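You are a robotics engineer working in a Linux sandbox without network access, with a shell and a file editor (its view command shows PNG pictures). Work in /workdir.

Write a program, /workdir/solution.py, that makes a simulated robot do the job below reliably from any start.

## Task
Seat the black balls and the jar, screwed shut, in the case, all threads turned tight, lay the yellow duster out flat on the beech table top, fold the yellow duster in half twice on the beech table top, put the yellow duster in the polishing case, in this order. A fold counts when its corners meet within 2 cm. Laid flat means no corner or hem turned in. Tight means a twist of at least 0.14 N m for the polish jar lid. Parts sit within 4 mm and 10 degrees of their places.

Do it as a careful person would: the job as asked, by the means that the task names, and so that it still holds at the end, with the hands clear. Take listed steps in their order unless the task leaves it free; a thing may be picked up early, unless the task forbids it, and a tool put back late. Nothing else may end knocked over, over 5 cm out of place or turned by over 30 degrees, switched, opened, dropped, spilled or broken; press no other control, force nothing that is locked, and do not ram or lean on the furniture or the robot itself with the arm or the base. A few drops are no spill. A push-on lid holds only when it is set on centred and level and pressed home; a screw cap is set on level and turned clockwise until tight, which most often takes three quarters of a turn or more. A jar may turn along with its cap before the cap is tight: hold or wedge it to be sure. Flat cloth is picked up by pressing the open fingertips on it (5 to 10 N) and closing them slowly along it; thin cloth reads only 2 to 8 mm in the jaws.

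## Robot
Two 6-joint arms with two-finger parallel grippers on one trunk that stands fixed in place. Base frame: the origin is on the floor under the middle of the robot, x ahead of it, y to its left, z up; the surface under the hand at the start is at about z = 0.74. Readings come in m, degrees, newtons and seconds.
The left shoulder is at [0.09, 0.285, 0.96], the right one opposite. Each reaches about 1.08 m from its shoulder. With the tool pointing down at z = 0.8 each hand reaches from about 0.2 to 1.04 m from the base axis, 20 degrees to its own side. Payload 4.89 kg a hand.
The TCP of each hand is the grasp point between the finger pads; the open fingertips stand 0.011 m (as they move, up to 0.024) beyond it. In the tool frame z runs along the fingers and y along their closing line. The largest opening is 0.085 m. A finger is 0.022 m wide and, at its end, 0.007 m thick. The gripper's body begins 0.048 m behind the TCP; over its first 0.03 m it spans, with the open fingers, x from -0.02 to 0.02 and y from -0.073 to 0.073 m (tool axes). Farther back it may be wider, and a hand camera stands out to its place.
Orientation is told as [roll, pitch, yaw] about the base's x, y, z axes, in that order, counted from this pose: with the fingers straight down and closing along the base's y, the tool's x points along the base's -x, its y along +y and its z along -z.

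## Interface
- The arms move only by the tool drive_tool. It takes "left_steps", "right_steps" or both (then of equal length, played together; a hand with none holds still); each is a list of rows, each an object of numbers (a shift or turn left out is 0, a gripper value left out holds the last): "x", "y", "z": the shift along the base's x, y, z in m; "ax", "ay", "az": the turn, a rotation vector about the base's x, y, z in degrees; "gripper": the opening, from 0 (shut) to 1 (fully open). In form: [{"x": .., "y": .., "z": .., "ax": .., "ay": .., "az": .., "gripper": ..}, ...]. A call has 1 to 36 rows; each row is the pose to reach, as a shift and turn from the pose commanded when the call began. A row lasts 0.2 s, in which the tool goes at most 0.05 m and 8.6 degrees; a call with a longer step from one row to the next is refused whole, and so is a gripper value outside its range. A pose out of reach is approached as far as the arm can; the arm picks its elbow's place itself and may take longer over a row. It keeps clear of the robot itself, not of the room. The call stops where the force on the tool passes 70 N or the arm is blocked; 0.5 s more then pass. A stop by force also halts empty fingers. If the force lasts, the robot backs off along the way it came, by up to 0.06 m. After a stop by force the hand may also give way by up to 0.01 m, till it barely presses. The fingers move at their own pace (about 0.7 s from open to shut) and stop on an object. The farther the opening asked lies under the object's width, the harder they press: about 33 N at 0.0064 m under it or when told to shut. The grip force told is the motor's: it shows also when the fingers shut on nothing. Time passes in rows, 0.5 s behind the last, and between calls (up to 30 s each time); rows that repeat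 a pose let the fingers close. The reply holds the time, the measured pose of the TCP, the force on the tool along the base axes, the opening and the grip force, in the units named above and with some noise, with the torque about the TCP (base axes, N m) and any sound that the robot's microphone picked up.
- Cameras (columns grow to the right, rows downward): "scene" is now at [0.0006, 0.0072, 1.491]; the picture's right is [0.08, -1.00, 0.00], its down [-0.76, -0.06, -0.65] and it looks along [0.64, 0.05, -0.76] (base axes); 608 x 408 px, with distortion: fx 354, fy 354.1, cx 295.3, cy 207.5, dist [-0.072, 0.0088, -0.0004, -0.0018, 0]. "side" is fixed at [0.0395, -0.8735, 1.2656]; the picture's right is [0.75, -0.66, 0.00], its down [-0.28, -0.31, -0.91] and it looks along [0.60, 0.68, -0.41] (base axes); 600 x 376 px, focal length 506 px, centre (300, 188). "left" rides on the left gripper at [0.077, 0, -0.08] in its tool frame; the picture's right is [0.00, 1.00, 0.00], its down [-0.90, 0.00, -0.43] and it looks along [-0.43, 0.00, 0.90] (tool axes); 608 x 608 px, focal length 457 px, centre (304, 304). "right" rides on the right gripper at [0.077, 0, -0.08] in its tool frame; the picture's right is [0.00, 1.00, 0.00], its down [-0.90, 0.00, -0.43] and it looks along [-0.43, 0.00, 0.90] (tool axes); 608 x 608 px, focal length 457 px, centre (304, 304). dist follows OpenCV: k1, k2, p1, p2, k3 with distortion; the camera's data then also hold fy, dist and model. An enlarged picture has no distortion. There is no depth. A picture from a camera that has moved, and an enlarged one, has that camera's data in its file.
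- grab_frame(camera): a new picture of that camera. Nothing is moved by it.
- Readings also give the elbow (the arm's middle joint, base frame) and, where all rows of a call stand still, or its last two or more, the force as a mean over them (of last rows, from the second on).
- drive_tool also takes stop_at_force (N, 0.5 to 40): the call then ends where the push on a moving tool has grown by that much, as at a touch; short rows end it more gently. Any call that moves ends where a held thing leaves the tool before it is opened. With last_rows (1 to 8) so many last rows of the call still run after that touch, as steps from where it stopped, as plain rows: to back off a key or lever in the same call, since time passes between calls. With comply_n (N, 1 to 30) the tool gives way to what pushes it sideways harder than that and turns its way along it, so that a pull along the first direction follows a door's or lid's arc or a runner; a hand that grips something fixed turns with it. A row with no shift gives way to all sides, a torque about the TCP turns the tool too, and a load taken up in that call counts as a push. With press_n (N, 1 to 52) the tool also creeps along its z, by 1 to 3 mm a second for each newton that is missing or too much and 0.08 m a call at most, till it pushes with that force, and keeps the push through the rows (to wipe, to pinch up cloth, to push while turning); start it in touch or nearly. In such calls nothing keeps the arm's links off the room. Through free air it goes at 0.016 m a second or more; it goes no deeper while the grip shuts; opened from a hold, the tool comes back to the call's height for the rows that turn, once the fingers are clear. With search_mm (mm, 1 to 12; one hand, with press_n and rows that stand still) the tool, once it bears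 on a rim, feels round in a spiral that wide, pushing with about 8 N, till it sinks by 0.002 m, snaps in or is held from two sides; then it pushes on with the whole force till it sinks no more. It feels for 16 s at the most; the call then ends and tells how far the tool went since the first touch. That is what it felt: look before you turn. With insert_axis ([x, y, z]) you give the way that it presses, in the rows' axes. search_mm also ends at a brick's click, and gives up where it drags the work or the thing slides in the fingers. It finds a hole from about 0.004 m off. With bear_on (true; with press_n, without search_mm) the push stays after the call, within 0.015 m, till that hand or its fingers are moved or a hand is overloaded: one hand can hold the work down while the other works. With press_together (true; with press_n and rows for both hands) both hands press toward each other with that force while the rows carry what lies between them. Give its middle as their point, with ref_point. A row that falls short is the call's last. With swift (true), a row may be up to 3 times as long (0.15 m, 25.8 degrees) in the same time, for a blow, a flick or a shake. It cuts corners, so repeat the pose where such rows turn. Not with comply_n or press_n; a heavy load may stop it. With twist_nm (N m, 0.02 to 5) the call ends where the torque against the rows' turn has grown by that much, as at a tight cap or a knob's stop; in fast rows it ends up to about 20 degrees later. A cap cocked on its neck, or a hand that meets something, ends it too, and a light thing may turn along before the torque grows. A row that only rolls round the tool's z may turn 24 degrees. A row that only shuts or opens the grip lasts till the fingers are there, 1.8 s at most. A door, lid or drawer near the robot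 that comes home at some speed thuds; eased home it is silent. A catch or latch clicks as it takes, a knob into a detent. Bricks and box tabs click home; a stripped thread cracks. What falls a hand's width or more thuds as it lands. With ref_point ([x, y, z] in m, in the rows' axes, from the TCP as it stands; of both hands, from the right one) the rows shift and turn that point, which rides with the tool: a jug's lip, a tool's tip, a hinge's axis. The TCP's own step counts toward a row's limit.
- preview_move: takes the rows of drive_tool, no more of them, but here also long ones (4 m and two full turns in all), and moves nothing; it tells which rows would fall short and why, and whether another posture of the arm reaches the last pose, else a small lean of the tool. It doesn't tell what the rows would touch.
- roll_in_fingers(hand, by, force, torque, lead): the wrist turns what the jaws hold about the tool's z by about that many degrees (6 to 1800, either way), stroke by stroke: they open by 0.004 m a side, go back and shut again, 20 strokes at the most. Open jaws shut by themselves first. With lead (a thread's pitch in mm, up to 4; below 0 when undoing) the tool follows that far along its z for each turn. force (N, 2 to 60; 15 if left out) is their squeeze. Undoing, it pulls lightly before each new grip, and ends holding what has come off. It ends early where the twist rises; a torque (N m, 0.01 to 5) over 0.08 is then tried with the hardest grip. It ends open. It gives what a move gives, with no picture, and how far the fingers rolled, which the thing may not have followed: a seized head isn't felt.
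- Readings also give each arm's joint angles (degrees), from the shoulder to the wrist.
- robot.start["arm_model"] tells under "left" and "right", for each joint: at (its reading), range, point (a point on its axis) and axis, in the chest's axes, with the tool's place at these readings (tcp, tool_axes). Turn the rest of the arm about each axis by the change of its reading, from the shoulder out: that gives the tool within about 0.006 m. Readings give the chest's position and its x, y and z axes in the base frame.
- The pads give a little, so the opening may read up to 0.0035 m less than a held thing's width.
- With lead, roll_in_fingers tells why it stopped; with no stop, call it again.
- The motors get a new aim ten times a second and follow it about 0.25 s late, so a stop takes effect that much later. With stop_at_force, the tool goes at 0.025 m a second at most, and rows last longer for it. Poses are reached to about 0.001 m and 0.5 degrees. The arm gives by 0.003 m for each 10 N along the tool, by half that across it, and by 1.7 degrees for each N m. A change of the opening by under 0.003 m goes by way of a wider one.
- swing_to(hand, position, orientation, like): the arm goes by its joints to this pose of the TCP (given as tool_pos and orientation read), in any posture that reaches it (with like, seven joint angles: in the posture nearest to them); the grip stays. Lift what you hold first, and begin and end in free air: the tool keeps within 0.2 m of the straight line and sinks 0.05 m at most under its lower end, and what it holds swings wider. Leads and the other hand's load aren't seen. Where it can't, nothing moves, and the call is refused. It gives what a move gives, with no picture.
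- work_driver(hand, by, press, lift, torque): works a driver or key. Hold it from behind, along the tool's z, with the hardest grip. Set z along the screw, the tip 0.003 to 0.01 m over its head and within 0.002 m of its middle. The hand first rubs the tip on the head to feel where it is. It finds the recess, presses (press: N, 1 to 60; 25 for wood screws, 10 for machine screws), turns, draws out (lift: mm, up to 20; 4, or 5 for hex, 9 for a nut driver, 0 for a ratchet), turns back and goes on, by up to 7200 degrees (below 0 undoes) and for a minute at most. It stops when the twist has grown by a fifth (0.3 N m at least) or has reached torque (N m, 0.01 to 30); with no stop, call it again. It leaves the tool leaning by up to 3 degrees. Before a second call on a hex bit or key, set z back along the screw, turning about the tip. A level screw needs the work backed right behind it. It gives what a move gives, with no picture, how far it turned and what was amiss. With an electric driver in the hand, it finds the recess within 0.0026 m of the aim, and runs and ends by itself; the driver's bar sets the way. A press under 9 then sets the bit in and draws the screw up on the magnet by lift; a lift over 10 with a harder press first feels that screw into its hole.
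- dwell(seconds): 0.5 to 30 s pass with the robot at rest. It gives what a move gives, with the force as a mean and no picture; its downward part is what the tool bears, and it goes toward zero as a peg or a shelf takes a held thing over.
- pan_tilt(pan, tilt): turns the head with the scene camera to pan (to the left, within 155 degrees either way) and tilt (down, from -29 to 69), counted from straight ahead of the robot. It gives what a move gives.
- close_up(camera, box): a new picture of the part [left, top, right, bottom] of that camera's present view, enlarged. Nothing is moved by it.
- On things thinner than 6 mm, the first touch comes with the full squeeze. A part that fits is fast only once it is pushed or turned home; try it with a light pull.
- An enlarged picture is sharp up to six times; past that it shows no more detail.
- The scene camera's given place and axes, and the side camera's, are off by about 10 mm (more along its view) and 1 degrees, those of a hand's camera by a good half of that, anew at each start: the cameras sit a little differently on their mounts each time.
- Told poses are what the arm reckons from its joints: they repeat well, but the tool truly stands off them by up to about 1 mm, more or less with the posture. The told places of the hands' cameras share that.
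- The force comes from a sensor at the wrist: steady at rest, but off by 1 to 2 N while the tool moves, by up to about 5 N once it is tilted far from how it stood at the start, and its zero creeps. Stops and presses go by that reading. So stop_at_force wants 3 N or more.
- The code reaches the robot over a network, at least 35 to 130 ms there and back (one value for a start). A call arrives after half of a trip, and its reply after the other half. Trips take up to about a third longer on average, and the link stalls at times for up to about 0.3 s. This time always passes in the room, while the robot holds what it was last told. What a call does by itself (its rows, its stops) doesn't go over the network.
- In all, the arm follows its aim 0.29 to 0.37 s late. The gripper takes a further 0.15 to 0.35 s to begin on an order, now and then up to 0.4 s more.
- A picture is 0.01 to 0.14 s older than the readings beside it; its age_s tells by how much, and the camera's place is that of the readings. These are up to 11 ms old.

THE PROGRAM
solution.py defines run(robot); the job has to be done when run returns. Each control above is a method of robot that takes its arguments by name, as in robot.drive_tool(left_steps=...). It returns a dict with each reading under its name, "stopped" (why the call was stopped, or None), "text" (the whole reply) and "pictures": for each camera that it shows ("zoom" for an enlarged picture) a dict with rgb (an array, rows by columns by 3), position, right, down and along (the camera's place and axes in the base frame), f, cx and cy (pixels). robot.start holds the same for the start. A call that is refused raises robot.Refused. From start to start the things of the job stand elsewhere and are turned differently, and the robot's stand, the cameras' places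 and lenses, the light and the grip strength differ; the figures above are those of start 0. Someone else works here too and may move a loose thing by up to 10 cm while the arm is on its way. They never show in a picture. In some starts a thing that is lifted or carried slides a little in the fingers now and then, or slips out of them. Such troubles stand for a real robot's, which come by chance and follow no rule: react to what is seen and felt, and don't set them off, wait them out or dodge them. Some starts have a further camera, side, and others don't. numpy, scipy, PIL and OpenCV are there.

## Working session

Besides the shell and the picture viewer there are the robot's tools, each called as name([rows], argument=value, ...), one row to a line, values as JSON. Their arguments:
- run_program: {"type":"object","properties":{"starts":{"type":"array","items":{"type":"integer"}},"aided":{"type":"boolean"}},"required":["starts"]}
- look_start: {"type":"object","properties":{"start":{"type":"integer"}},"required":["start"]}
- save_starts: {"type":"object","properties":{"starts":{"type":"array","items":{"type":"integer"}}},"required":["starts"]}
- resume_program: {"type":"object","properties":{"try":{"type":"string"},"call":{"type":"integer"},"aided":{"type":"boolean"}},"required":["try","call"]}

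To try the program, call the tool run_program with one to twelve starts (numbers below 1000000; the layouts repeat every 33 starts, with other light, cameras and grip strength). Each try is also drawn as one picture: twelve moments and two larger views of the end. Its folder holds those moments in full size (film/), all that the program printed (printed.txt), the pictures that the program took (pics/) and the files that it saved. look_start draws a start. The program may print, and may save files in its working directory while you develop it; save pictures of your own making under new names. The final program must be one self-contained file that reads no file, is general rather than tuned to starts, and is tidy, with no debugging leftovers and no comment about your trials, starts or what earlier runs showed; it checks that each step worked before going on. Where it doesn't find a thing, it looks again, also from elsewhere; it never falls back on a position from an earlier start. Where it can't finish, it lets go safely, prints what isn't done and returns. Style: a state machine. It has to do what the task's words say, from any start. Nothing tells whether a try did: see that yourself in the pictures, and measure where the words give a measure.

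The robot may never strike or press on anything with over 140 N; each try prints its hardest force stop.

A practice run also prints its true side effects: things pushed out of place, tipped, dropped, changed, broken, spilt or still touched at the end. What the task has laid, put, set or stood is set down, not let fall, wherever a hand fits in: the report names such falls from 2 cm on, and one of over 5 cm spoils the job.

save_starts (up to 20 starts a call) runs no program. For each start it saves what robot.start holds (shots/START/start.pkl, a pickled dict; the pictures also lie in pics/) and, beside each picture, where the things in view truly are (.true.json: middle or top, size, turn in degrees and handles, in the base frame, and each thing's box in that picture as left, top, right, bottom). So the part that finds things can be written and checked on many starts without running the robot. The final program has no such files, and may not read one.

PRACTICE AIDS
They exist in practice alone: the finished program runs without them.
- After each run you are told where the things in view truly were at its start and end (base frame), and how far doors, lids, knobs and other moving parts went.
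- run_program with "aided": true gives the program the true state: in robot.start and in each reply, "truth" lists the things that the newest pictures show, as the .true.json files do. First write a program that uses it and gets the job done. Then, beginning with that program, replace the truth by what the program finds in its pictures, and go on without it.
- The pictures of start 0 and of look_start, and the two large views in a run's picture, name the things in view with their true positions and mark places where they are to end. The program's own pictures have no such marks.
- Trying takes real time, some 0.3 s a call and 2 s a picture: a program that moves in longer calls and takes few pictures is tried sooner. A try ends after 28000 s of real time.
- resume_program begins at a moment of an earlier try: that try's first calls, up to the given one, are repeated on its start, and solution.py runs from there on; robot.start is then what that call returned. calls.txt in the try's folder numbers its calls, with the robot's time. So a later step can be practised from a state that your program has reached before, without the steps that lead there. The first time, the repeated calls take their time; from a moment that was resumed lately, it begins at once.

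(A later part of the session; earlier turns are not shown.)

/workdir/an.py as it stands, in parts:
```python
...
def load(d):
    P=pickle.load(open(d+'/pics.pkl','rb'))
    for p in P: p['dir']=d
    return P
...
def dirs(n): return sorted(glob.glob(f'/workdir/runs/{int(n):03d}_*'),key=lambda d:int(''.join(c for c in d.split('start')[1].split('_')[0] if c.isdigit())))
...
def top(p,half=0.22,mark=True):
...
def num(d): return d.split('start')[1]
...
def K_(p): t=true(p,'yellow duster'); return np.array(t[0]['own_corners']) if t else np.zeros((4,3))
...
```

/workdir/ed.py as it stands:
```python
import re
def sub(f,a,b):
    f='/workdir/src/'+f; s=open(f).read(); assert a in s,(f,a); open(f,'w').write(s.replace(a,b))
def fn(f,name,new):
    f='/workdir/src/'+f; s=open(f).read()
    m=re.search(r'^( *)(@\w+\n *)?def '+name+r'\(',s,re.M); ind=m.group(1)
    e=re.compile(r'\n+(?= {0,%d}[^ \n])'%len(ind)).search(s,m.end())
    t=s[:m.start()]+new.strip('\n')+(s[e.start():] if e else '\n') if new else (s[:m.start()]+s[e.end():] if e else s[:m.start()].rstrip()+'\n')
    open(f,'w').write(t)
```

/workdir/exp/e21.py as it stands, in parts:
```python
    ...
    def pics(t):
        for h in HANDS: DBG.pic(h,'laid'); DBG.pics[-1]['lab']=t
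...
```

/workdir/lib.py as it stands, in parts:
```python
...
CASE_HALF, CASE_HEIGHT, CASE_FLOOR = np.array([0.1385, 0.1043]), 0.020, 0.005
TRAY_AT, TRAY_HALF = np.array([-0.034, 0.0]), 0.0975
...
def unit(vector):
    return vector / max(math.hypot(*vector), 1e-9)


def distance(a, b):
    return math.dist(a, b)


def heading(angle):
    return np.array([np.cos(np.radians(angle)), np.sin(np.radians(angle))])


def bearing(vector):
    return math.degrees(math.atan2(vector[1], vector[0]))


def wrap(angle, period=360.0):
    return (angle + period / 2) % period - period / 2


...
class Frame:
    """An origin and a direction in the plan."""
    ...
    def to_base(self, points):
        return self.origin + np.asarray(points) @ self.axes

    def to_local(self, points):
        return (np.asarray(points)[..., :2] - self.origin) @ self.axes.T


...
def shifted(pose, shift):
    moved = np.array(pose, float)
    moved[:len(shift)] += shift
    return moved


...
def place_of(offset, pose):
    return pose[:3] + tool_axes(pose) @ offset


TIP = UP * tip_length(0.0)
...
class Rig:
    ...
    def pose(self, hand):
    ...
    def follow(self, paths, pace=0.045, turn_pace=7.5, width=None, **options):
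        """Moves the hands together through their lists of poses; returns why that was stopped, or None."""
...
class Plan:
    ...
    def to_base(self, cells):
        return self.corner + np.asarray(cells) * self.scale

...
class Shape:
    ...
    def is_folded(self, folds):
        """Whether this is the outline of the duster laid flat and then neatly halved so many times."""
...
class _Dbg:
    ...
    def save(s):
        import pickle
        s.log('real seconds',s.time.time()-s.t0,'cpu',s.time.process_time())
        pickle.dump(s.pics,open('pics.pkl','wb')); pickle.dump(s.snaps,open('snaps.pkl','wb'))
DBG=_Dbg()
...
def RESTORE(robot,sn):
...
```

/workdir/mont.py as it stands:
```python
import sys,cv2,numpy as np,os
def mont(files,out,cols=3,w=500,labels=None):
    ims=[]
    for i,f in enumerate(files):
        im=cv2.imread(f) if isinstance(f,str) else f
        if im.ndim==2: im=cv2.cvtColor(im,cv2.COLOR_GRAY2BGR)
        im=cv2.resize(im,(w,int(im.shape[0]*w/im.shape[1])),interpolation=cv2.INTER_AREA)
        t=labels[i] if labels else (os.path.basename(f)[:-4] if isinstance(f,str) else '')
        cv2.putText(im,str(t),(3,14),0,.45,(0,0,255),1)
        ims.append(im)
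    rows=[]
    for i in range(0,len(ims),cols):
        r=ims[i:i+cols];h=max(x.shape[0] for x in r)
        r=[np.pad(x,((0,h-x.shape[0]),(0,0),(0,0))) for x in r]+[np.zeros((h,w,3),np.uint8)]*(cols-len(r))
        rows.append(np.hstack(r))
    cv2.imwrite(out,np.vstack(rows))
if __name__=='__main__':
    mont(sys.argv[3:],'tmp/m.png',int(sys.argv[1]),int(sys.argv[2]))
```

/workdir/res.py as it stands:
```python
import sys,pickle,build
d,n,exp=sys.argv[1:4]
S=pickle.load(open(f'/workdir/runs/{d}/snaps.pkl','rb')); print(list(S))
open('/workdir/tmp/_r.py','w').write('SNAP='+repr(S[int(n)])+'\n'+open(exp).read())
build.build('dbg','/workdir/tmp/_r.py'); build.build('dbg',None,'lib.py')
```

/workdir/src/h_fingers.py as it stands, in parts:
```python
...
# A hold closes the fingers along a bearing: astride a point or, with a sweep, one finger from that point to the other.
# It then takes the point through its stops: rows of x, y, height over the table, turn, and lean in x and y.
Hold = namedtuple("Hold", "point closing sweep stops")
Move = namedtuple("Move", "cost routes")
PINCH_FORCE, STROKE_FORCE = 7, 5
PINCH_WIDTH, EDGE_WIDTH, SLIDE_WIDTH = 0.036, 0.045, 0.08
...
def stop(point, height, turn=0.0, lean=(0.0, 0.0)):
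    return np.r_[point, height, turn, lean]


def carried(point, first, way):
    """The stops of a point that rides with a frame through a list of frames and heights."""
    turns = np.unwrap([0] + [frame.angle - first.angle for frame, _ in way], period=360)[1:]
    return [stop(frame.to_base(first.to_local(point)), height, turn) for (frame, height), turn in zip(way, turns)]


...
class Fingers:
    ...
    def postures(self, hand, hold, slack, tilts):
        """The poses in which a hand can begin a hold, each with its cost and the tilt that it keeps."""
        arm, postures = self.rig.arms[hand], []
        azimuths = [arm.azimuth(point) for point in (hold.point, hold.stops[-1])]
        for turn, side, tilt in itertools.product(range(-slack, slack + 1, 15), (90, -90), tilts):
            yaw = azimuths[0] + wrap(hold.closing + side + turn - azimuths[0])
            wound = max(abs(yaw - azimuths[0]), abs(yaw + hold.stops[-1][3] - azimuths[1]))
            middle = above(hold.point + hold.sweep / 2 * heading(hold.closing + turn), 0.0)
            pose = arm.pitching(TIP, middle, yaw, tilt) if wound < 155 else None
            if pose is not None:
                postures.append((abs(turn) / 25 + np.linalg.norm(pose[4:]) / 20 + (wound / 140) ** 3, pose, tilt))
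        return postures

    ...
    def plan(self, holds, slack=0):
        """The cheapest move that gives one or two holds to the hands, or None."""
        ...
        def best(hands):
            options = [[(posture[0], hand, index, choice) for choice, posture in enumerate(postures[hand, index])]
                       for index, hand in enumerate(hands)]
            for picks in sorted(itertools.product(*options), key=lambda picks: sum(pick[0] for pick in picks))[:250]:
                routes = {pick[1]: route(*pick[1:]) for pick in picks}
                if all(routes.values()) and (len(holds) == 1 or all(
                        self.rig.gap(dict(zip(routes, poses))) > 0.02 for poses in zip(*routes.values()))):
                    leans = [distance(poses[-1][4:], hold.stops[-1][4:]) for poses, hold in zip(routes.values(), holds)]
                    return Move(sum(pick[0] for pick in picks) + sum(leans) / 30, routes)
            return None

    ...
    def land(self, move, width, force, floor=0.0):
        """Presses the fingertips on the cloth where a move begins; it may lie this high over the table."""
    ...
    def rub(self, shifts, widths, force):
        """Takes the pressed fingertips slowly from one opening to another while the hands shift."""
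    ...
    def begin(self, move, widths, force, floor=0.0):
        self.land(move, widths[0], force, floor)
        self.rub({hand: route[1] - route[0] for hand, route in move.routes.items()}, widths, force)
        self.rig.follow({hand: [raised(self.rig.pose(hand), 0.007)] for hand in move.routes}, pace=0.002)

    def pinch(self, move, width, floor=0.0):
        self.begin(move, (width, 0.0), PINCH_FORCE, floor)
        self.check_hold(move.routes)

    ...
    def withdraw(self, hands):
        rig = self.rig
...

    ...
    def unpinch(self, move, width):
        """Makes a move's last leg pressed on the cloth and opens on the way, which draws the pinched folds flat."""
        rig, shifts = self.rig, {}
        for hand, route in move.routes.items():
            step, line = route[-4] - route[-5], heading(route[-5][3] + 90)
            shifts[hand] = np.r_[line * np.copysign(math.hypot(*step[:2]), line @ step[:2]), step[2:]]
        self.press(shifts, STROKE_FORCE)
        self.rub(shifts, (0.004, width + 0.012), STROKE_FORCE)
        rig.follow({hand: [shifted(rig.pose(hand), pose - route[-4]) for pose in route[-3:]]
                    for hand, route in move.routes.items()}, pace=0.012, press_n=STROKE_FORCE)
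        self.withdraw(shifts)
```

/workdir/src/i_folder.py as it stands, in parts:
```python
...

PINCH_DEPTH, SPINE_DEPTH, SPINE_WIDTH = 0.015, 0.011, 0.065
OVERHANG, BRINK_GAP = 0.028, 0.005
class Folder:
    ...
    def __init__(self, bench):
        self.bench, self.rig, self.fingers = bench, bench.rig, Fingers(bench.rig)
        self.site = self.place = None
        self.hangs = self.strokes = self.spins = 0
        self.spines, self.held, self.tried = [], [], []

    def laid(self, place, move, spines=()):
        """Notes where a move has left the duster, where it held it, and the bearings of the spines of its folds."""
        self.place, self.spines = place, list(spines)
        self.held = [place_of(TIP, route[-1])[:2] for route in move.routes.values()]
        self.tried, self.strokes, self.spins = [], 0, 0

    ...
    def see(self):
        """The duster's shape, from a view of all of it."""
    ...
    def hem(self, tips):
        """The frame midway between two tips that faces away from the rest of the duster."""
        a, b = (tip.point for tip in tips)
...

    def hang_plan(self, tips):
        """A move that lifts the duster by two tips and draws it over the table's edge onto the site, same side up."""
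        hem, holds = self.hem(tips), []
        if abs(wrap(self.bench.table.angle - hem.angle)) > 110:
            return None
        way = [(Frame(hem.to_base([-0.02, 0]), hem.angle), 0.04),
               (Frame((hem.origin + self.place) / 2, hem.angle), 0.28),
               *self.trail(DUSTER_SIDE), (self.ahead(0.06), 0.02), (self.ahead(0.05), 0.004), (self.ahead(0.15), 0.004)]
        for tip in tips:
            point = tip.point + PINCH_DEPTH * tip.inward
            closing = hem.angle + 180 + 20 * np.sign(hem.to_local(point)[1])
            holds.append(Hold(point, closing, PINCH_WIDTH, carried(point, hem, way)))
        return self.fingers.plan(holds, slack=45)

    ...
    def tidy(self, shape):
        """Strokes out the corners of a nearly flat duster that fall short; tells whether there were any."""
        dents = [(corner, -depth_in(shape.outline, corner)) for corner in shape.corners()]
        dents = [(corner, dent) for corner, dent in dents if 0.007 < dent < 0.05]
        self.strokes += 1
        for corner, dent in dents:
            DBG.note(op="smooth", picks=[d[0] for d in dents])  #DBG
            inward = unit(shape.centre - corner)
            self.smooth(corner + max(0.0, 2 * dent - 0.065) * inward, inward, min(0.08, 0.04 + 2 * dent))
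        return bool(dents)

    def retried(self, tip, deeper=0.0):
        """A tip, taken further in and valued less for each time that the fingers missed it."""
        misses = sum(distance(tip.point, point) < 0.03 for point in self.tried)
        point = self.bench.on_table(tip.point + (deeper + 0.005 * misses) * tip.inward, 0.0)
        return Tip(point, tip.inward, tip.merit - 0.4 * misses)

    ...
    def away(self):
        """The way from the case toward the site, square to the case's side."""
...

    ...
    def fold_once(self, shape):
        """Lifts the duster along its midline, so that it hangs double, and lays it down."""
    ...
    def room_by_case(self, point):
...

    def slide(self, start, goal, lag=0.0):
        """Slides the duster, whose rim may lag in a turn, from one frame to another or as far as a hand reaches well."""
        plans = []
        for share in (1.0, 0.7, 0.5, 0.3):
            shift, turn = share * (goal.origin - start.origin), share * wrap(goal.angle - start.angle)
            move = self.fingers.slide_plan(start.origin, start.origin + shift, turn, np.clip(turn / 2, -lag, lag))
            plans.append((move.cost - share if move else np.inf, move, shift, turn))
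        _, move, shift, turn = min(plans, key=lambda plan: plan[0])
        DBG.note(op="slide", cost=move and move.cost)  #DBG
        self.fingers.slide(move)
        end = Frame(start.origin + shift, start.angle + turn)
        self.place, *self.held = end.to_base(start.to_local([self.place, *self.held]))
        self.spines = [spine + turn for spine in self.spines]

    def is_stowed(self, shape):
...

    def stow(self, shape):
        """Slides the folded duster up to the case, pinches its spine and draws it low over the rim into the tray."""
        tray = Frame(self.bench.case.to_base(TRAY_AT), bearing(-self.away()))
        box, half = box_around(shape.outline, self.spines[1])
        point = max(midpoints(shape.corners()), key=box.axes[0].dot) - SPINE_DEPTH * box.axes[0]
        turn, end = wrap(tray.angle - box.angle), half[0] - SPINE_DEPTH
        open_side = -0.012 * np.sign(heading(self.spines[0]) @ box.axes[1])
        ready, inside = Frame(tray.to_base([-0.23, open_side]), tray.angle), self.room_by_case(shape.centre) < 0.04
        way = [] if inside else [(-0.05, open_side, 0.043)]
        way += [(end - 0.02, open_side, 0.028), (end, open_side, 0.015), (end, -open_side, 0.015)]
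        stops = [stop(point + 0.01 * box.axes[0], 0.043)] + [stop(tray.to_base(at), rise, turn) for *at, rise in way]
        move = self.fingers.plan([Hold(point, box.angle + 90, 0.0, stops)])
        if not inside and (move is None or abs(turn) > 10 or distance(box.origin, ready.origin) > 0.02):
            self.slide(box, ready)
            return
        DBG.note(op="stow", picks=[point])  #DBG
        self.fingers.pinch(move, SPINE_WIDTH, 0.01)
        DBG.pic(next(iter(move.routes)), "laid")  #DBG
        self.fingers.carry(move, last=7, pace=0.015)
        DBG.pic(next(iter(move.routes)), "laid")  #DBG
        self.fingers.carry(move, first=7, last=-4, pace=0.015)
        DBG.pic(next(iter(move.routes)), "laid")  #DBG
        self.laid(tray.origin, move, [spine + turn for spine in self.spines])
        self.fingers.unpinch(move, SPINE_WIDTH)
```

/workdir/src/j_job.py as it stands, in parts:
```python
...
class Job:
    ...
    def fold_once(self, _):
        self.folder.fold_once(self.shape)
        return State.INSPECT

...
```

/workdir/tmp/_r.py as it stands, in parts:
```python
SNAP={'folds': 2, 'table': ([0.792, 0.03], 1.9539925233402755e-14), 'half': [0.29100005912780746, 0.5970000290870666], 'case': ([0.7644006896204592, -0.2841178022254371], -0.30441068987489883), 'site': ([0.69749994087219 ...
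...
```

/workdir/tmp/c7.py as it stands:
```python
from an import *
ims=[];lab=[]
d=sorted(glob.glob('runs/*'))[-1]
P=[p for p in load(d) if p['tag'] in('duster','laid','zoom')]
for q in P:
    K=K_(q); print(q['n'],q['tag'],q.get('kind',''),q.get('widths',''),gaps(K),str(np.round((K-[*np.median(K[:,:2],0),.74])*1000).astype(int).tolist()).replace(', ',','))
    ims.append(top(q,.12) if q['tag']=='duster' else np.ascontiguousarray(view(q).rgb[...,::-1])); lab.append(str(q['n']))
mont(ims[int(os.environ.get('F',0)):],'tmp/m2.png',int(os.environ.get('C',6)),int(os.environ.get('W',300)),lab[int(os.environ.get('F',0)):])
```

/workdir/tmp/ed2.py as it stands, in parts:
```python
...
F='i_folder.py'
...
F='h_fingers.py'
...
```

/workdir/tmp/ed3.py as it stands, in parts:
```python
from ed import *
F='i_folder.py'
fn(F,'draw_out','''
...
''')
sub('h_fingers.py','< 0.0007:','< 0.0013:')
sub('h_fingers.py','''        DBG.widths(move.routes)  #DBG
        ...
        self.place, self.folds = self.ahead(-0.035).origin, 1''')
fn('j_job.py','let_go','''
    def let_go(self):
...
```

View /workdir/tmp/m.png

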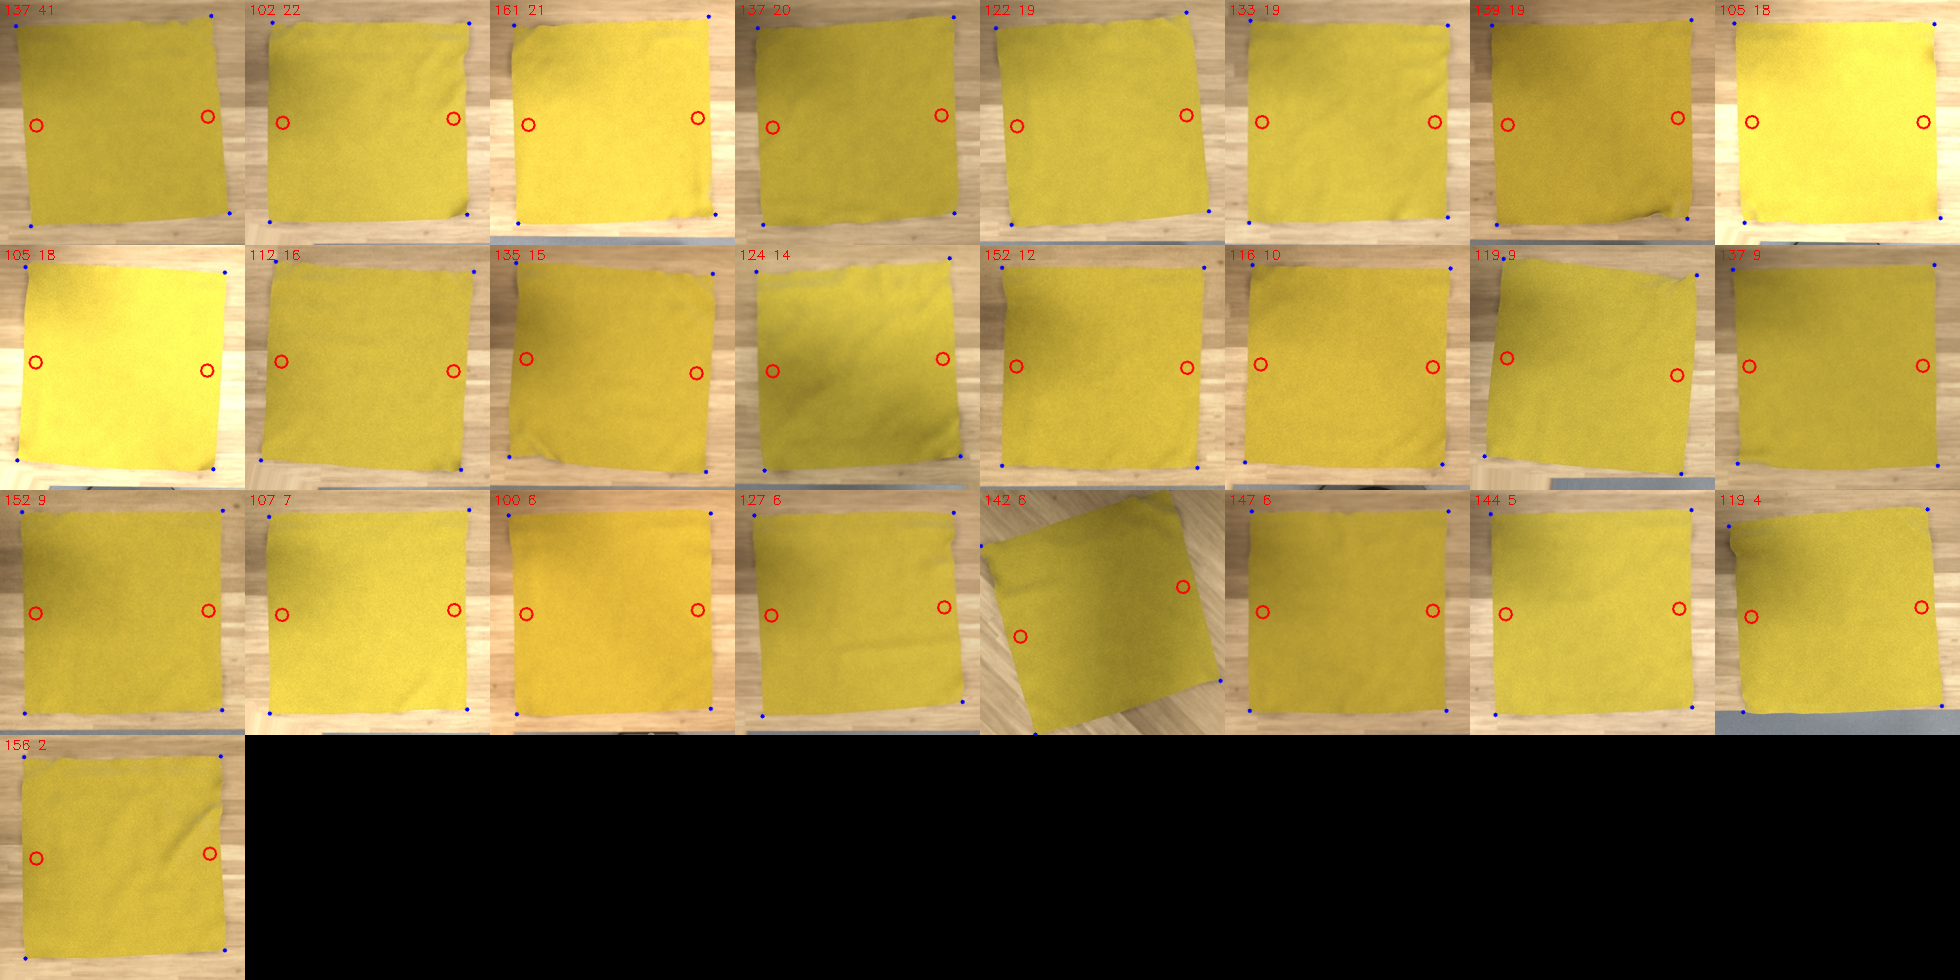

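```bash
cd /workdir && cat > tmp/g5.py <<'E'
from an import *
ims=[];lab=[]
for n in map(int,os.environ['N'].split()):
  for d in dirs(n):
    if not os.path.exists(d+'/pics.pkl'): continue
    P=[p for p in load(d) if p['tag']=='duster']
    for i,p in enumerate(P):
        if i and p['folds']==0 and p['cover']>.84 and P[i-1].get('op')=='pair' and p.get('op')!='fold1':
            ims.append(top(p,.175,False)); lab.append(f"{num(d)} {p['n']} {p.get('op')}>{P[i+1].get('op') if i+1<len(P) else ''}")
print(len(ims)); mont(ims[:48],'tmp/m.png',8,245,lab[:48])
E
N="44 43" python3 - < tmp/g5.py
```

```text
36
```

View /workdir/tmp/m.png

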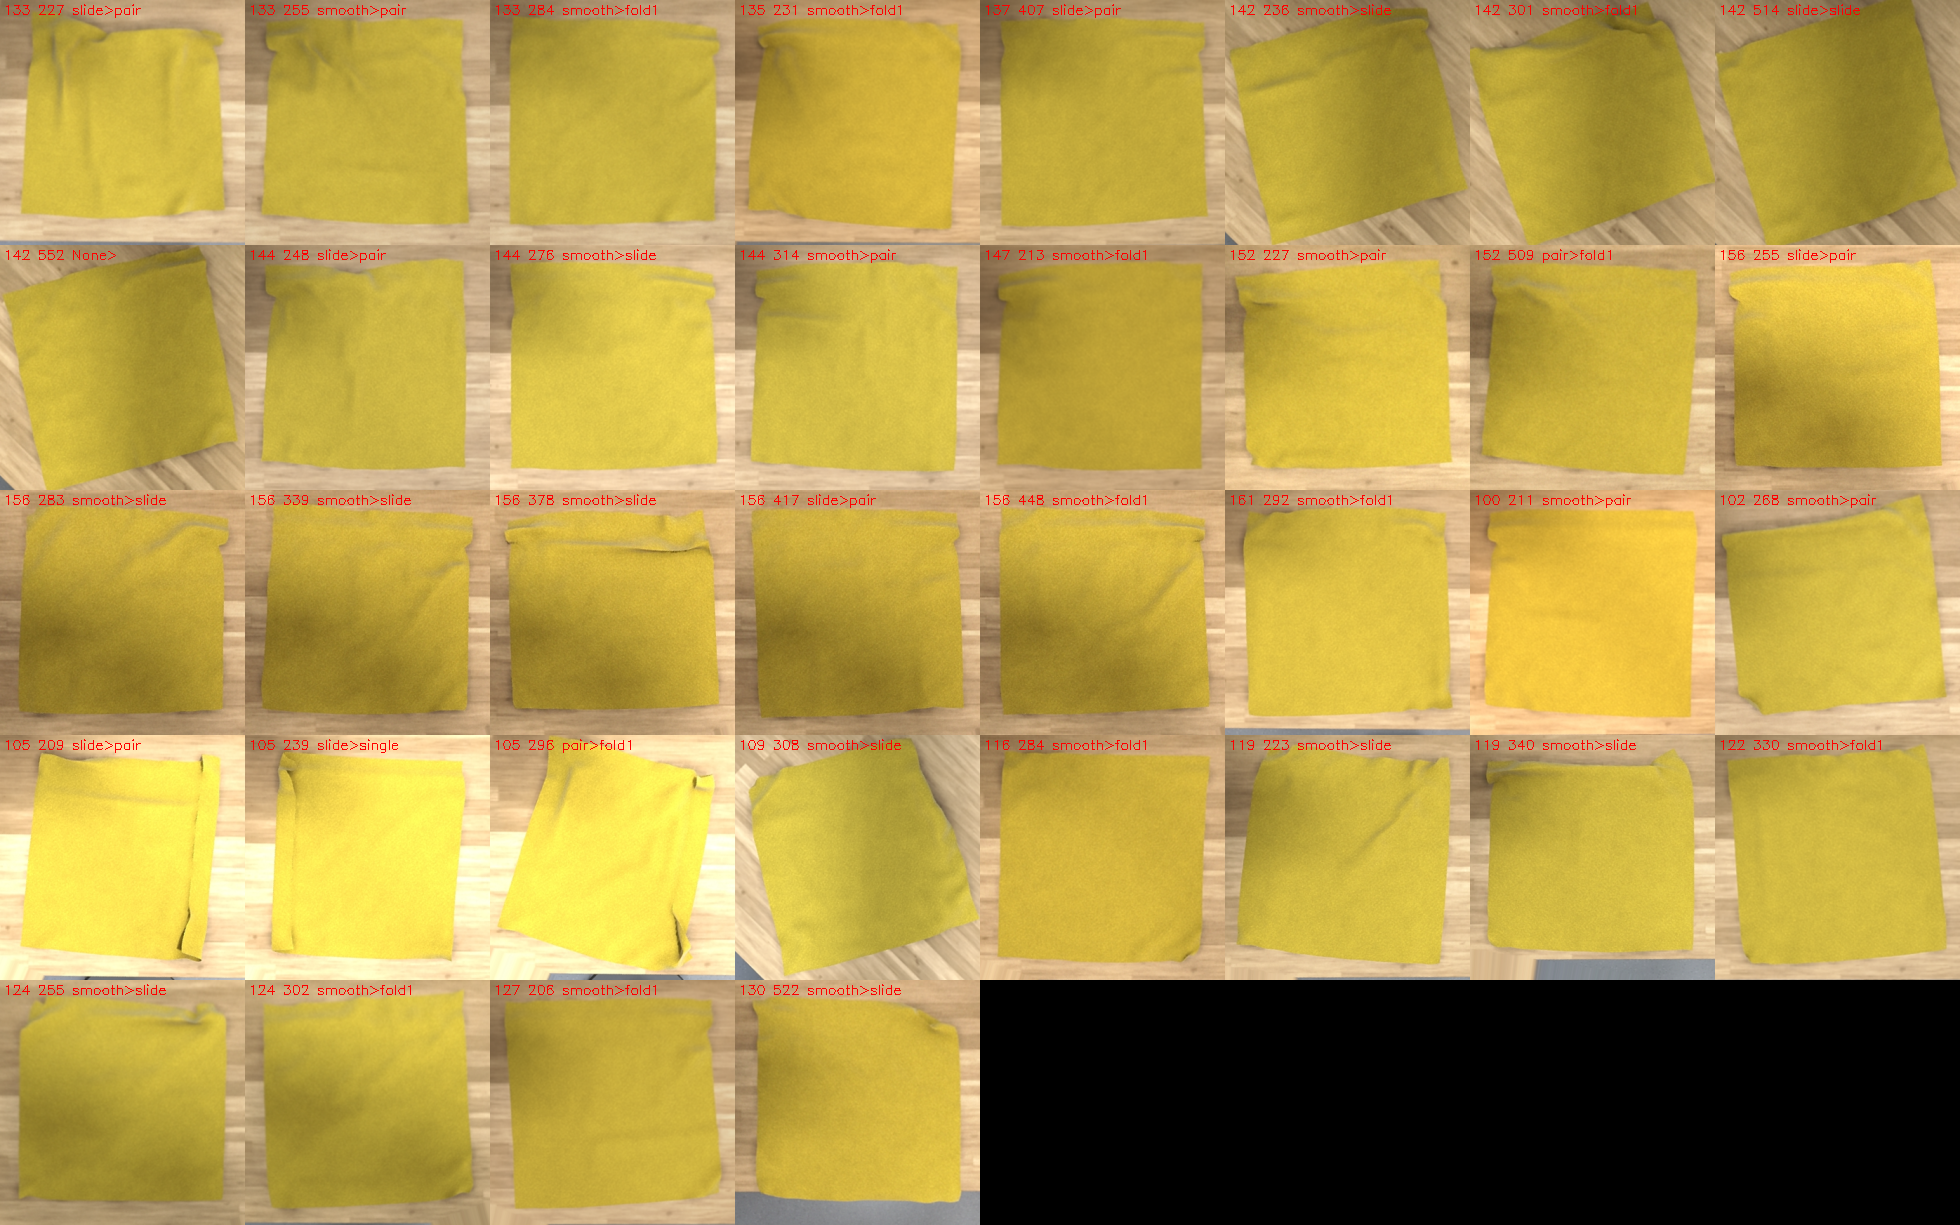

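```bash
cd /workdir && cat > tmp/g6.py <<'E'
from an import *
R=[]
for n in map(int,os.environ['N'].split()):
  for d in dirs(n):
    if not os.path.exists(d+'/pics.pkl'): continue
    P=[p for p in load(d) if p['tag']=='duster']
    for p,q in zip(P,P[1:]):
        if p.get('op')=='pair' and 'setback' not in p and q['cover']>.86:
            A,B=K_(p),K_(q); E=np.array(p['ends']); tips=np.array([place_of(TIP,e)[:2] for e in E])
            if not B.any() or not A.any(): continue
            J=cdist(tips,B[:,:2]).argmin(1)
            for i,(e,j) in enumerate(zip(E,J)):
                o=J[1-i]; k=(2*j-o)%4; inw=unit(B[o,:2]-B[j,:2]); back=unit(B[k,:2]-B[j,:2])
                R.append((round(1000*distance(B[j],B[k])),num(d),n,'lean in %d back %d'%(e[4:]@inw,e[4:]@back),'closing',round(wrap(e[3]+90-bearing(back),180)*np.sign(np.cross(np.r_[back,0],np.r_[inw,0])[2])),'depth',round(1000*distance(p['picks'][i],A[j,:2])),'z',round(1000*(A[j,2]-.741)),'w',p['widths'][0][i],'before %.2f'%p['cover'],'cost %.1f'%p['cost']))
for r in sorted(R): print(*r)
E
N="43 44" python3 - < tmp/g6.py
```

```text
224 102 43 lean in 0 back 0 closing 10 depth 2 z 0 w 0.0019 before 0.58 cost 0.2
249 133 44 lean in 0 back 0 closing 21 depth 2 z 2 w 0.002 before 0.49 cost 0.2
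260 135 44 lean in 9 back -3 closing 22 depth 2 z 0 w 0.0015 before 0.71 cost 2.0
263 105 43 lean in 0 back 0 closing 21 depth 24 z 25 w 0.0024 before 0.70 cost 0.3
264 142 44 lean in 0 back 0 closing 17 depth 1 z 6 w 0.0019 before 0.67 cost 2.8
266 156 44 lean in 0 back 0 closing 18 depth 1 z 0 w 0.0019 before 0.76 cost 0.2
266 156 44 lean in 0 back 0 closing 21 depth 1 z 0 w 0.0019 before 0.80 cost 0.2
268 152 44 lean in 0 back 0 closing 16 depth 2 z 12 w 0.0016 before 0.57 cost 1.3
269 144 44 lean in 0 back 0 closing 21 depth 1 z 0 w 0.0021 before 0.80 cost 0.2
269 147 44 lean in 0 back 0 closing 21 depth 3 z 11 w 0.002 before 0.42 cost 0.1
270 152 44 lean in 0 back 0 closing 23 depth 3 z 0 w 0.002 before 0.76 cost 0.6
271 144 44 lean in 0 back 0 closing 21 depth 1 z 1 w 0.0021 before 0.85 cost 0.2
271 156 44 lean in 0 back 0 closing 18 depth 2 z 0 w 0.0019 before 0.73 cost 0.2
272 100 43 lean in 0 back 0 closing 22 depth 2 z 2 w 0.0019 before 0.78 cost 2.4
272 133 44 lean in 0 back 0 closing 21 depth 2 z 0 w 0.002 before 0.74 cost 0.2
273 133 44 lean in 0 back 0 closing 20 depth 3 z 4 w 0.002 before 0.95 cost 1.4
275 119 43 lean in 0 back 0 closing 16 depth 2 z 1 w 0.002 before 0.68 cost 2.8
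275 127 43 lean in 0 back 0 closing 22 depth 1 z 4 w 0.0021 before 0.83 cost 1.2
275 156 44 lean in 0 back 0 closing 18 depth 1 z 0 w 0.0019 before 0.75 cost 3.1
275 156 44 lean in 0 back 0 closing 18 depth 2 z 0 w 0.0024 before 0.64 cost 0.2
276 142 44 lean in 0 back 0 closing 25 depth 7 z 0 w 0.0019 before 0.73 cost 2.4
276 161 44 lean in 0 back 0 closing 21 depth 6 z 0 w 0.0015 before 0.72 cost 0.2
277 156 44 lean in 0 back 0 closing 25 depth 2 z 0 w 0.0019 before 0.73 cost 0.2
277 156 44 lean in 0 back 0 closing 25 depth 2 z 1 w 0.0019 before 0.76 cost 0.2
278 102 43 lean in 9 back -3 closing 19 depth 2 z 11 w 0.0016 before 0.92 cost 2.2
278 137 44 lean in 0 back 0 closing 21 depth 0 z 4 w 0.002 before 0.69 cost 1.3
278 156 44 lean in 0 back 0 closing 22 depth 1 z 0 w 0.0024 before 0.82 cost 0.2
279 122 43 lean in 0 back 0 closing 13 depth 0 z 4 w 0.0017 before 0.64 cost 0.4
279 144 44 lean in 18 back -7 closing 21 depth 2 z 0 w 0.0021 before 0.72 cost 2.5
281 105 43 lean in 0 back 0 closing 21 depth 2 z 6 w 0.0016 before 0.62 cost 0.2
283 142 44 lean in 0 back 0 closing 19 depth 3 z 0 w 0.0019 before 0.75 cost 2.5
284 105 43 lean in 0 back 0 closing 22 depth 4 z 0 w 0.0019 before 0.85 cost 0.6
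285 105 43 lean in 0 back 0 closing 17 depth 2 z 0 w 0.0024 before 0.70 cost 0.3
285 116 43 lean in 0 back 0 closing 15 depth 3 z 0 w 0.002 before 0.66 cost 0.2
285 119 43 lean in 9 back -4 closing 30 depth 1 z 3 w 0.002 before 0.84 cost 2.1
285 137 44 lean in 0 back 0 closing 19 depth 1 z 4 w 0.002 before 0.56 cost 0.2
285 142 44 lean in 0 back 0 closing 16 depth 0 z 3 w 0.0019 before 0.71 cost 2.3
286 105 43 lean in 0 back 0 closing 16 depth 1 z 5 w 0.0019 before 0.62 cost 0.2
286 142 44 lean in 27 back -11 closing 23 depth 7 z 0 w 0.0019 before 0.67 cost 2.8
287 100 43 lean in 0 back 0 closing 20 depth 4 z 0 w 0.0019 before 0.98 cost 1.4
287 102 43 lean in 0 back 0 closing 27 depth 31 z 0 w 0.0016 before 0.58 cost 0.2
287 156 44 lean in 0 back 0 closing -22 depth 1 z 3 w 0.0016 before 0.75 cost 3.1
289 119 43 lean in 12 back -10 closing 39 depth 0 z 0 w 0.002 before 0.68 cost 2.8
289 124 43 lean in 1 back -1 closing 52 depth 4 z 4 w 0.0016 before 0.62 cost 2.8
289 133 44 lean in 0 back 0 closing 22 depth 3 z 0 w 0.002 before 0.74 cost 0.2
289 133 44 lean in 0 back 0 closing 23 depth 1 z 3 w 0.002 before 0.49 cost 0.2
289 137 44 lean in 0 back 0 closing 20 depth 2 z 4 w 0.0015 before 0.71 cost 0.2
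289 142 44 lean in 27 back -11 closing 23 depth 2 z 0 w 0.0059 before 0.71 cost 2.3
289 152 44 lean in 14 back -6 closing 24 depth 4 z 8 w 0.002 before 0.57 cost 1.3
290 107 43 lean in 0 back 0 closing 20 depth 1 z 0 w 0.0019 before 0.50 cost 0.2
290 137 44 lean in 0 back 0 closing 18 depth 2 z 0 w 0.002 before 0.71 cost 0.2
291 119 43 lean in 0 back 0 closing 26 depth 2 z 3 w 0.002 before 0.73 cost 1.0
291 124 43 lean in 0 back 0 closing 17 depth 4 z 0 w 0.002 before 0.62 cost 2.8
291 137 44 lean in 0 back 0 closing 25 depth 3 z 0 w 0.002 before 0.82 cost 0.2
291 139 44 lean in 0 back 0 closing 18 depth 2 z 0 w 0.0019 before 0.70 cost 0.2
291 144 44 lean in 0 back 0 closing 20 depth 2 z 0 w 0.0021 before 0.97 cost 1.4
291 152 44 lean in 9 back -3 closing 20 depth 2 z 1 w 0.002 before 0.97 cost 2.3
291 161 44 lean in 0 back 0 closing 19 depth 3 z 1 w 0.002 before 0.72 cost 0.2
292 100 43 lean in 9 back -3 closing 18 depth 2 z 0 w 0.0019 before 0.98 cost 1.4
292 112 43 lean in 0 back 0 closing 15 depth 2 z 1 w 0.0017 before 0.62 cost 0.3
292 116 43 lean in 0 back 0 closing 22 depth 2 z 0 w 0.002 before 0.66 cost 0.2
292 119 43 lean in 13 back -4 closing 17 depth 31 z 5 w 0.0015 before 0.84 cost 2.1
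292 135 44 lean in 9 back -3 closing 18 depth 1 z 3 w 0.002 before 0.71 cost 2.0
292 137 44 lean in 9 back -3 closing 20 depth 3 z 2 w 0.002 before 0.69 cost 1.3
292 139 44 lean in 0 back 0 closing 19 depth 1 z 0 w 0.0059 before 0.70 cost 0.2
292 142 44 lean in 24 back -9 closing 20 depth 2 z 3 w 0.0025 before 0.75 cost 2.5
292 142 44 lean in 35 back -11 closing 17 depth 7 z 1 w 0.0015 before 0.73 cost 2.4
292 144 44 lean in 0 back 0 closing 19 depth 2 z 0 w 0.0021 before 0.85 cost 0.2
292 144 44 lean in 0 back 0 closing 20 depth 2 z 1 w 0.0025 before 0.80 cost 0.2
293 102 43 lean in 0 back 0 closing 21 depth 2 z 6 w 0.0019 before 0.92 cost 2.2
293 112 43 lean in 0 back 0 closing 24 depth 0 z 2 w 0.0019 before 0.62 cost 0.3
293 119 43 lean in 13 back -3 closing 15 depth 4 z 0 w 0.0024 before 0.73 cost 1.0
293 147 44 lean in 0 back 0 closing 4 depth 2 z 0 w 0.002 before 0.82 cost 1.6
293 147 44 lean in 0 back 0 closing 19 depth 3 z 0 w 0.002 before 0.42 cost 0.1
293 147 44 lean in 0 back 0 closing 20 depth 3 z 0 w 0.002 before 0.82 cost 1.6
293 152 44 lean in 11 back -3 closing 16 depth 2 z 4 w 0.002 before 0.76 cost 0.6
293 152 44 lean in 9 back -3 closing 19 depth 4 z 0 w 0.002 before 0.97 cost 2.4
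294 100 43 lean in 0 back 0 closing -11 depth 1 z 0 w 0.0019 before 0.78 cost 2.4
294 105 43 lean in 0 back 0 closing 17 depth 4 z 0 w 0.0019 before 0.85 cost 0.6
294 107 43 lean in 0 back 0 closing 19 depth 2 z 0 w 0.0019 before 0.50 cost 0.2
294 122 43 lean in 0 back 0 closing 26 depth 1 z 12 w 0.0017 before 0.64 cost 0.4
294 144 44 lean in 0 back 0 closing 5 depth 6 z 2 w 0.0021 before 0.72 cost 2.5
294 152 44 lean in 11 back -3 closing 17 depth 2 z 2 w 0.0016 before 0.97 cost 2.3
294 156 44 lean in 0 back 0 closing 18 depth 10 z 0 w 0.0024 before 0.82 cost 0.2
295 127 43 lean in 9 back -3 closing 18 depth 1 z 4 w 0.0023 before 0.83 cost 1.2
295 137 44 lean in 0 back 0 closing 16 depth 3 z 0 w 0.002 before 0.82 cost 0.2
295 137 44 lean in 0 back 0 closing 21 depth 2 z 0 w 0.002 before 0.56 cost 0.2
295 144 44 lean in 9 back -3 closing 19 depth 2 z 0 w 0.0021 before 0.97 cost 1.4
295 156 44 lean in 0 back 0 closing 24 depth 1 z 0 w 0.0019 before 0.64 cost 0.2
296 152 44 lean in 0 back 0 closing 4 depth 4 z 0 w 0.002 before 0.97 cost 2.4
296 156 44 lean in 0 back 0 closing 20 depth 2 z 0 w 0.0019 before 0.80 cost 0.2
297 133 44 lean in 9 back -3 closing 21 depth 4 z 0 w 0.0024 before 0.95 cost 1.4
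```

```bash
cd /workdir && cat > tmp/e1.py <<'E'
from ed import *
# fingers
sub('h_fingers.py','''# It then takes the point through its stops: rows of x, y, height over the table, turn, and lean in x and y.
Hold = namedtuple("Hold", "point closing sweep stops")''','''# It then takes the point through its stops: rows of x, y, height over the table, turn, and lean in x and y.
Hold = namedtuple("Hold", "point closing sweep stops best_lean", defaults=[np.zeros(2)])''')
sub('h_fingers.py','''                postures.append((abs(turn) / 25 + np.linalg.norm(pose[4:]) / 20 + (wound / 140) ** 3, pose, tilt))''','''                cost = abs(turn) / 25 + distance(pose[4:], hold.best_lean) / 20 + (wound / 140) ** 3
                postures.append((cost, pose, tilt))''')
sub('h_fingers.py','''                    leans = [distance(poses[-1][4:], hold.stops[-1][4:]) for poses, hold in zip(routes.values(), holds)]
''','''                    leans = [distance(poses[-1][4:], hold.stops[-1][4:] + hold.best_lean)
                             for poses, hold in zip(routes.values(), holds)]
''')
fn('h_fingers.py','slide','''
    def drag(self, routes):
        """Takes the pressed fingertips along these routes from where they are, and lifts them off."""
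        rig = self.rig
        rig.follow({hand: [shifted(rig.pose(hand), pose - route[0]) for pose in route[1:]]
                    for hand, route in routes.items()}, pace=0.012, turn_pace=5, press_n=STROKE_FORCE)
        self.withdraw(routes)

    def slide(self, move, width):
        self.land(move, width, STROKE_FORCE, floor=0.01)
        self.drag(move.routes)
''')
sub('h_fingers.py','''        self.rub(shifts, (0.004, width + 0.012), STROKE_FORCE)
        rig.follow({hand: [shifted(rig.pose(hand), pose - route[-4]) for pose in route[-3:]]
                    for hand, route in move.routes.items()}, pace=0.012, press_n=STROKE_FORCE)
        self.withdraw(shifts)''','''        self.rub(shifts, (0.004, width + 0.004), STROKE_FORCE)
        self.drag({hand: route[-4:] for hand, route in move.routes.items()})''')
sub('h_fingers.py','''        rig, shifts = self.rig, {}
''','''        shifts = {}
''')
sub('h_fingers.py','''    def pinch(self, move, width, floor=0.0):
        self.begin(move, (width, 0.0), PINCH_FORCE, floor)''','''    def pinch(self, move, width, floor=0.0, force=PINCH_FORCE):
        self.begin(move, (width, 0.0), force, floor)''')
# folder
sub('i_folder.py','PINCH_DEPTH, SPINE_DEPTH, SPINE_WIDTH = 0.015, 0.011, 0.065','PINCH_DEPTH, BUNCH_DEPTH, BUNCH_WIDTH, BUNCH_FORCE = 0.015, 0.055, 0.08, 9')
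sub('i_folder.py','self.fingers.slide(move)','self.fingers.slide(move, SLIDE_WIDTH)')
sub('i_folder.py','''            closing = hem.angle + 180 + 20 * np.sign(hem.to_local(point)[1])
            holds.append(Hold(point, closing, PINCH_WIDTH, carried(point, hem, way)))''','''            side = np.sign(hem.to_local(point)[1])
            closing = hem.angle + 180 + 20 * side
            holds.append(Hold(point, closing, PINCH_WIDTH, carried(point, hem, way), 10 * heading(closing + 90 * side)))''')
sub('i_folder.py','min(0.08, 0.04 + 2 * dent))','min(0.08, 0.06 + dent))')
sub('i_folder.py','''    def retried(self''','''    def square(self, shape):
        """Draws the shorter diagonal of a duster that lies askew out to the other's length; tells whether it did."""
        corners = shape.corners()
        short, long = sorted((corners[::2], corners[1::2]), key=lambda ends: distance(*ends))
        lack, holds = (distance(*long) - distance(*short)) / 2, []
        if lack < 0.004 or self.tugs >= 3:
            return False
        for corner in short:
            out = unit(corner - shape.centre)
            point = corner - 0.035 * out
            holds.append(Hold(point, bearing(out), 0.0, [stop(point, 0), stop(point + (lack / 2 + 0.001 + 0.002 * self.tugs) * out, 0)]))
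        move = self.fingers.plan(holds, slack=75)
        if move:
            DBG.note(op="tug", picks=list(short), lack=lack, cost=move.cost)  #DBG
            self.tugs += 1
            self.fingers.slide(move, 0.004)
        return bool(move)

    def retried(self''')
sub('i_folder.py','self.hangs = self.strokes = self.spins = 0','self.hangs = self.strokes = self.spins = self.tugs = 0')
sub('i_folder.py','self.tried, self.strokes, self.spins = [], 0, 0','self.tried, self.strokes, self.spins, self.tugs = [], 0, 0, 0')
sub('j_job.py','''        self.folder.fold_once(self.shape)
''','''        if not self.folder.square(self.shape):
            self.folder.fold_once(self.shape)
''')
fn('i_folder.py','stow','''
    def stow(self, shape):
        """Slides the folded duster up to the case, bunches its closed corner and draws it over the rim into the tray."""
        across = bearing(-self.away())
        side = np.sign(heading(across - 90) @ self.bench.table.axes[0])
        tray = Frame(self.bench.case.to_base(TRAY_AT), across - 45 * side)
        ready = Frame(tray.to_base([-0.25, -0.044 * side]), tray.angle + 10 * side)
        apex = max(shape.corners(), key=sum(map(heading, self.spines)).dot)
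        packet = Frame(shape.centre, bearing(apex - shape.centre))
        point, turn = apex - BUNCH_DEPTH * packet.axes[0], wrap(tray.angle - packet.angle)
        end = distance(point, packet.origin)
        way = (-0.064, 0.021 * side, 0.06), (end - 0.03, 0.005 * side, 0.035), (end, 0, 0.015), (end, 0, 0.015)
        stops = [stop(point + 0.01 * packet.axes[0], 0.06)] + [stop(tray.to_base(at), rise, turn) for *at, rise in way]
        move = self.fingers.plan([Hold(point, packet.angle + 90, 0.0, stops)])
        in_place = move and abs(wrap(ready.angle - packet.angle)) < 12 and distance(packet.origin, ready.origin) < 0.02
        if distance(packet.origin, tray.origin) < 0.045:
            self.slide(packet, tray)
        elif not in_place and self.room_by_case(packet.origin) > 0.05:
            self.slide(packet, ready)
        else:
            DBG.note(op="stow", picks=[point])  #DBG
            self.fingers.pinch(move, BUNCH_WIDTH, CASE_HEIGHT / 2, BUNCH_FORCE)
            self.fingers.carry(move, last=5, pace=0.015)
            DBG.pic(next(iter(move.routes)), "laid")  #DBG
            self.fingers.carry(move, first=5, last=-4, pace=0.015)
            DBG.pic(next(iter(move.routes)), "laid")  #DBG
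            self.laid(tray.origin, move, [spine + turn for spine in self.spines])
            self.fingers.unpinch(move, BUNCH_WIDTH)
''')
E
python3 - < tmp/e1.py
cat > exp/e27.py <<'E'
def run(robot):
    rig,b,f=RESTORE(robot,SNAP); f.spines=[180,-90]; F=f.fingers
    c=F.carry
    def carry(move,first=2,last=None,**k):
        for a,z in ([(2,5)] if first==2 else [(5,6),(6,8),(8,last)]): c(move,a,z,**k); DBG.zoom(rig.pose(next(iter(move.routes)))[:2]+(-.03,.04),half=.14)
    F.carry=carry
    try:
        for i in range(4):
            sh=f.see(); sh.is_folded(2)
            if f.is_stowed(sh): break
            f.stow(sh)
        f.slide(Frame(sh.centre,0),Frame(sh.centre+(.012,.012),8)); f.see()
    finally: DBG.save()
E
python3 res.py 036_start78 76 exp/e27.py; python3 - < tmp/d.py | cut -c1-20,150-
```

```text
[3, 22, 38, 53, 66, 76, 102]
0 [-0.09  0.06] 0.0 :0.4 [-0.1  0.6] ['left'] -70 slide:0.0 fold2:0.0 slide:0.0 stow:0.0
31 [-0.09  0.  ] 0.0] ['left'] -49 slide:0.0 fold2:0.0 slide:0.0 stow:0.0
10 [-0.04  0.18] 60.e:0.0 fold2:0.0 slide:0.0 stow:0.0
17 [-0.09  0.06] 0.0ld1:0.3 [-0.1  0.6] ['left'] -70 slide:0.0 fold2:0.0 slide:0.0 stow:0.0
23 [-0.09  0.06] 0.0 ['left'] -70 slide:0.0 fold2:0.0 slide:0.0 stow:0.0
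13 [-0.09  0.12] 0.0old1:1.4 [-0.1  0.6] ['left'] -70 slide:0.0 fold2:0.0 slide:0.0 stow:0.0
20 [-0.09  0.  ] 0.0 ['left'] -63 slide:0.0 fold2:0.0 slide:0.0 stow:0.0
6 [-0.09  0.06] 0.0 d1:0.3 [-0.1  0.6] ['left'] -70 slide:0.0 fold2:0.0 slide:0.0 stow:0.0
3 [-0.09  0.02] 0.0 0.8 [-0.1  0.6] ['left'] -70 slide:0.0 fold2:0.0 slide:0.0 stow:0.0
```

resume_program(try="036_start78", call=259, aided=true)

```text
start 78: the program ran to its end; ended at 628 s after 47 calls; force stops 0; side effects: none; picture: runs/047_start78/film.png
truly, at the start (base frame, m): polish jar middle [0.708, -0.464, 0.763], turned -115.0 degrees; black ball middle [0.599, -0.207, 0.746], turned -95.0 degrees; black ball middle [0.578, -0.326, 0.751], turned -79.0 degrees; polish jar lid middle [0.672, -0.104, 0.746], turned -151.0 degrees; yellow duster middle [0.776, 0.351, 0.762], its own corners [[0.786, 0.357, 0.74], [0.767, 0.25, 0.742], [0.723, 0.362, 0.765], [0.825, 0.466, 0.741]], 23% lying open; beech table top top [0.793, 0.03, 0.74], turned 90.0 degrees; polishing case top [0.729, -0.285, 0.745], turned -90.0 degrees; ball rest middle [0.571, -0.306, 0.744], turned 23.0 degrees; polishing case middle [0.763, -0.285, 0.75], turned -90.0 degrees
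truly, at the end (base frame, m): polish jar middle [0.856, -0.285, 0.767], turned -92.0 degrees; black ball middle [0.591, -0.277, 0.746], turned -175.0 degrees; black ball middle [0.578, -0.326, 0.751], turned -79.0 degrees; polish jar lid middle [0.856, -0.285, 0.788], turned 105.0 degrees; yellow duster middle [0.743, -0.272, 0.748], its own corners [[0.656, -0.216, 0.746], [0.666, -0.219, 0.758], [0.657, -0.222, 0.753], [0.659, -0.217, 0.747]], 25% lying open; beech table top top [0.793, 0.03, 0.74], turned 90.0 degrees; polishing case top [0.73, -0.285, 0.745], turned -90.0 degrees; polishing case middle [0.764, -0.285, 0.75], turned -90.0 degrees
```

```bash
cd /workdir; C=5 W=380 python3 - < tmp/c7.py; grep sides runs/047*/log.txt
```

```text
3 duster   (10, 16) [[2,3,1],[-2,-4,15],[-5,4,10],[2,-3,2]]
12 duster  [[0.0064], [0.0056], [0.0056], [0.0056], [0.0056]] (10, 16) [[-3,3,1],[4,-2,15],[-4,-4,10],[3,2,2]]
21 zoom   (12, 14) [[-3,4,1],[4,-3,11],[-5,-2,5],[2,2,2]]
22 laid   (11, 14) [[-3,4,1],[3,-3,11],[-5,-2,5],[2,2,2]]
24 zoom   (11, 14) [[-3,4,1],[4,-3,11],[-5,-2,5],[3,2,2]]
26 zoom   (12, 15) [[-2,5,1],[1,-3,13],[-6,-3,3],[3,3,2]]
28 zoom   (12, 16) [[-2,5,6],[9,-2,16],[-2,-2,11],[3,2,7]]
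29 laid   (12, 16) [[-2,5,6],[9,-2,16],[-2,-2,11],[2,2,7]]
37 duster   (10, 16) [[-2,3,6],[7,-2,18],[-2,-4,13],[1,2,7]]
46 duster   (11, 16) [[-2,2,6],[8,-1,18],[-1,-4,13],[1,1,7]]
#3 t545.5 NOTE sides [0.1463, 0.148, 0.1484, 0.1499] dent 0.0026
#12 t567.5 NOTE sides [0.1472, 0.1476, 0.1491, 0.1496] dent 0.0026
#37 t612.9 NOTE sides [0.1387, 0.139, 0.1503, 0.1505] dent 0.0043
```

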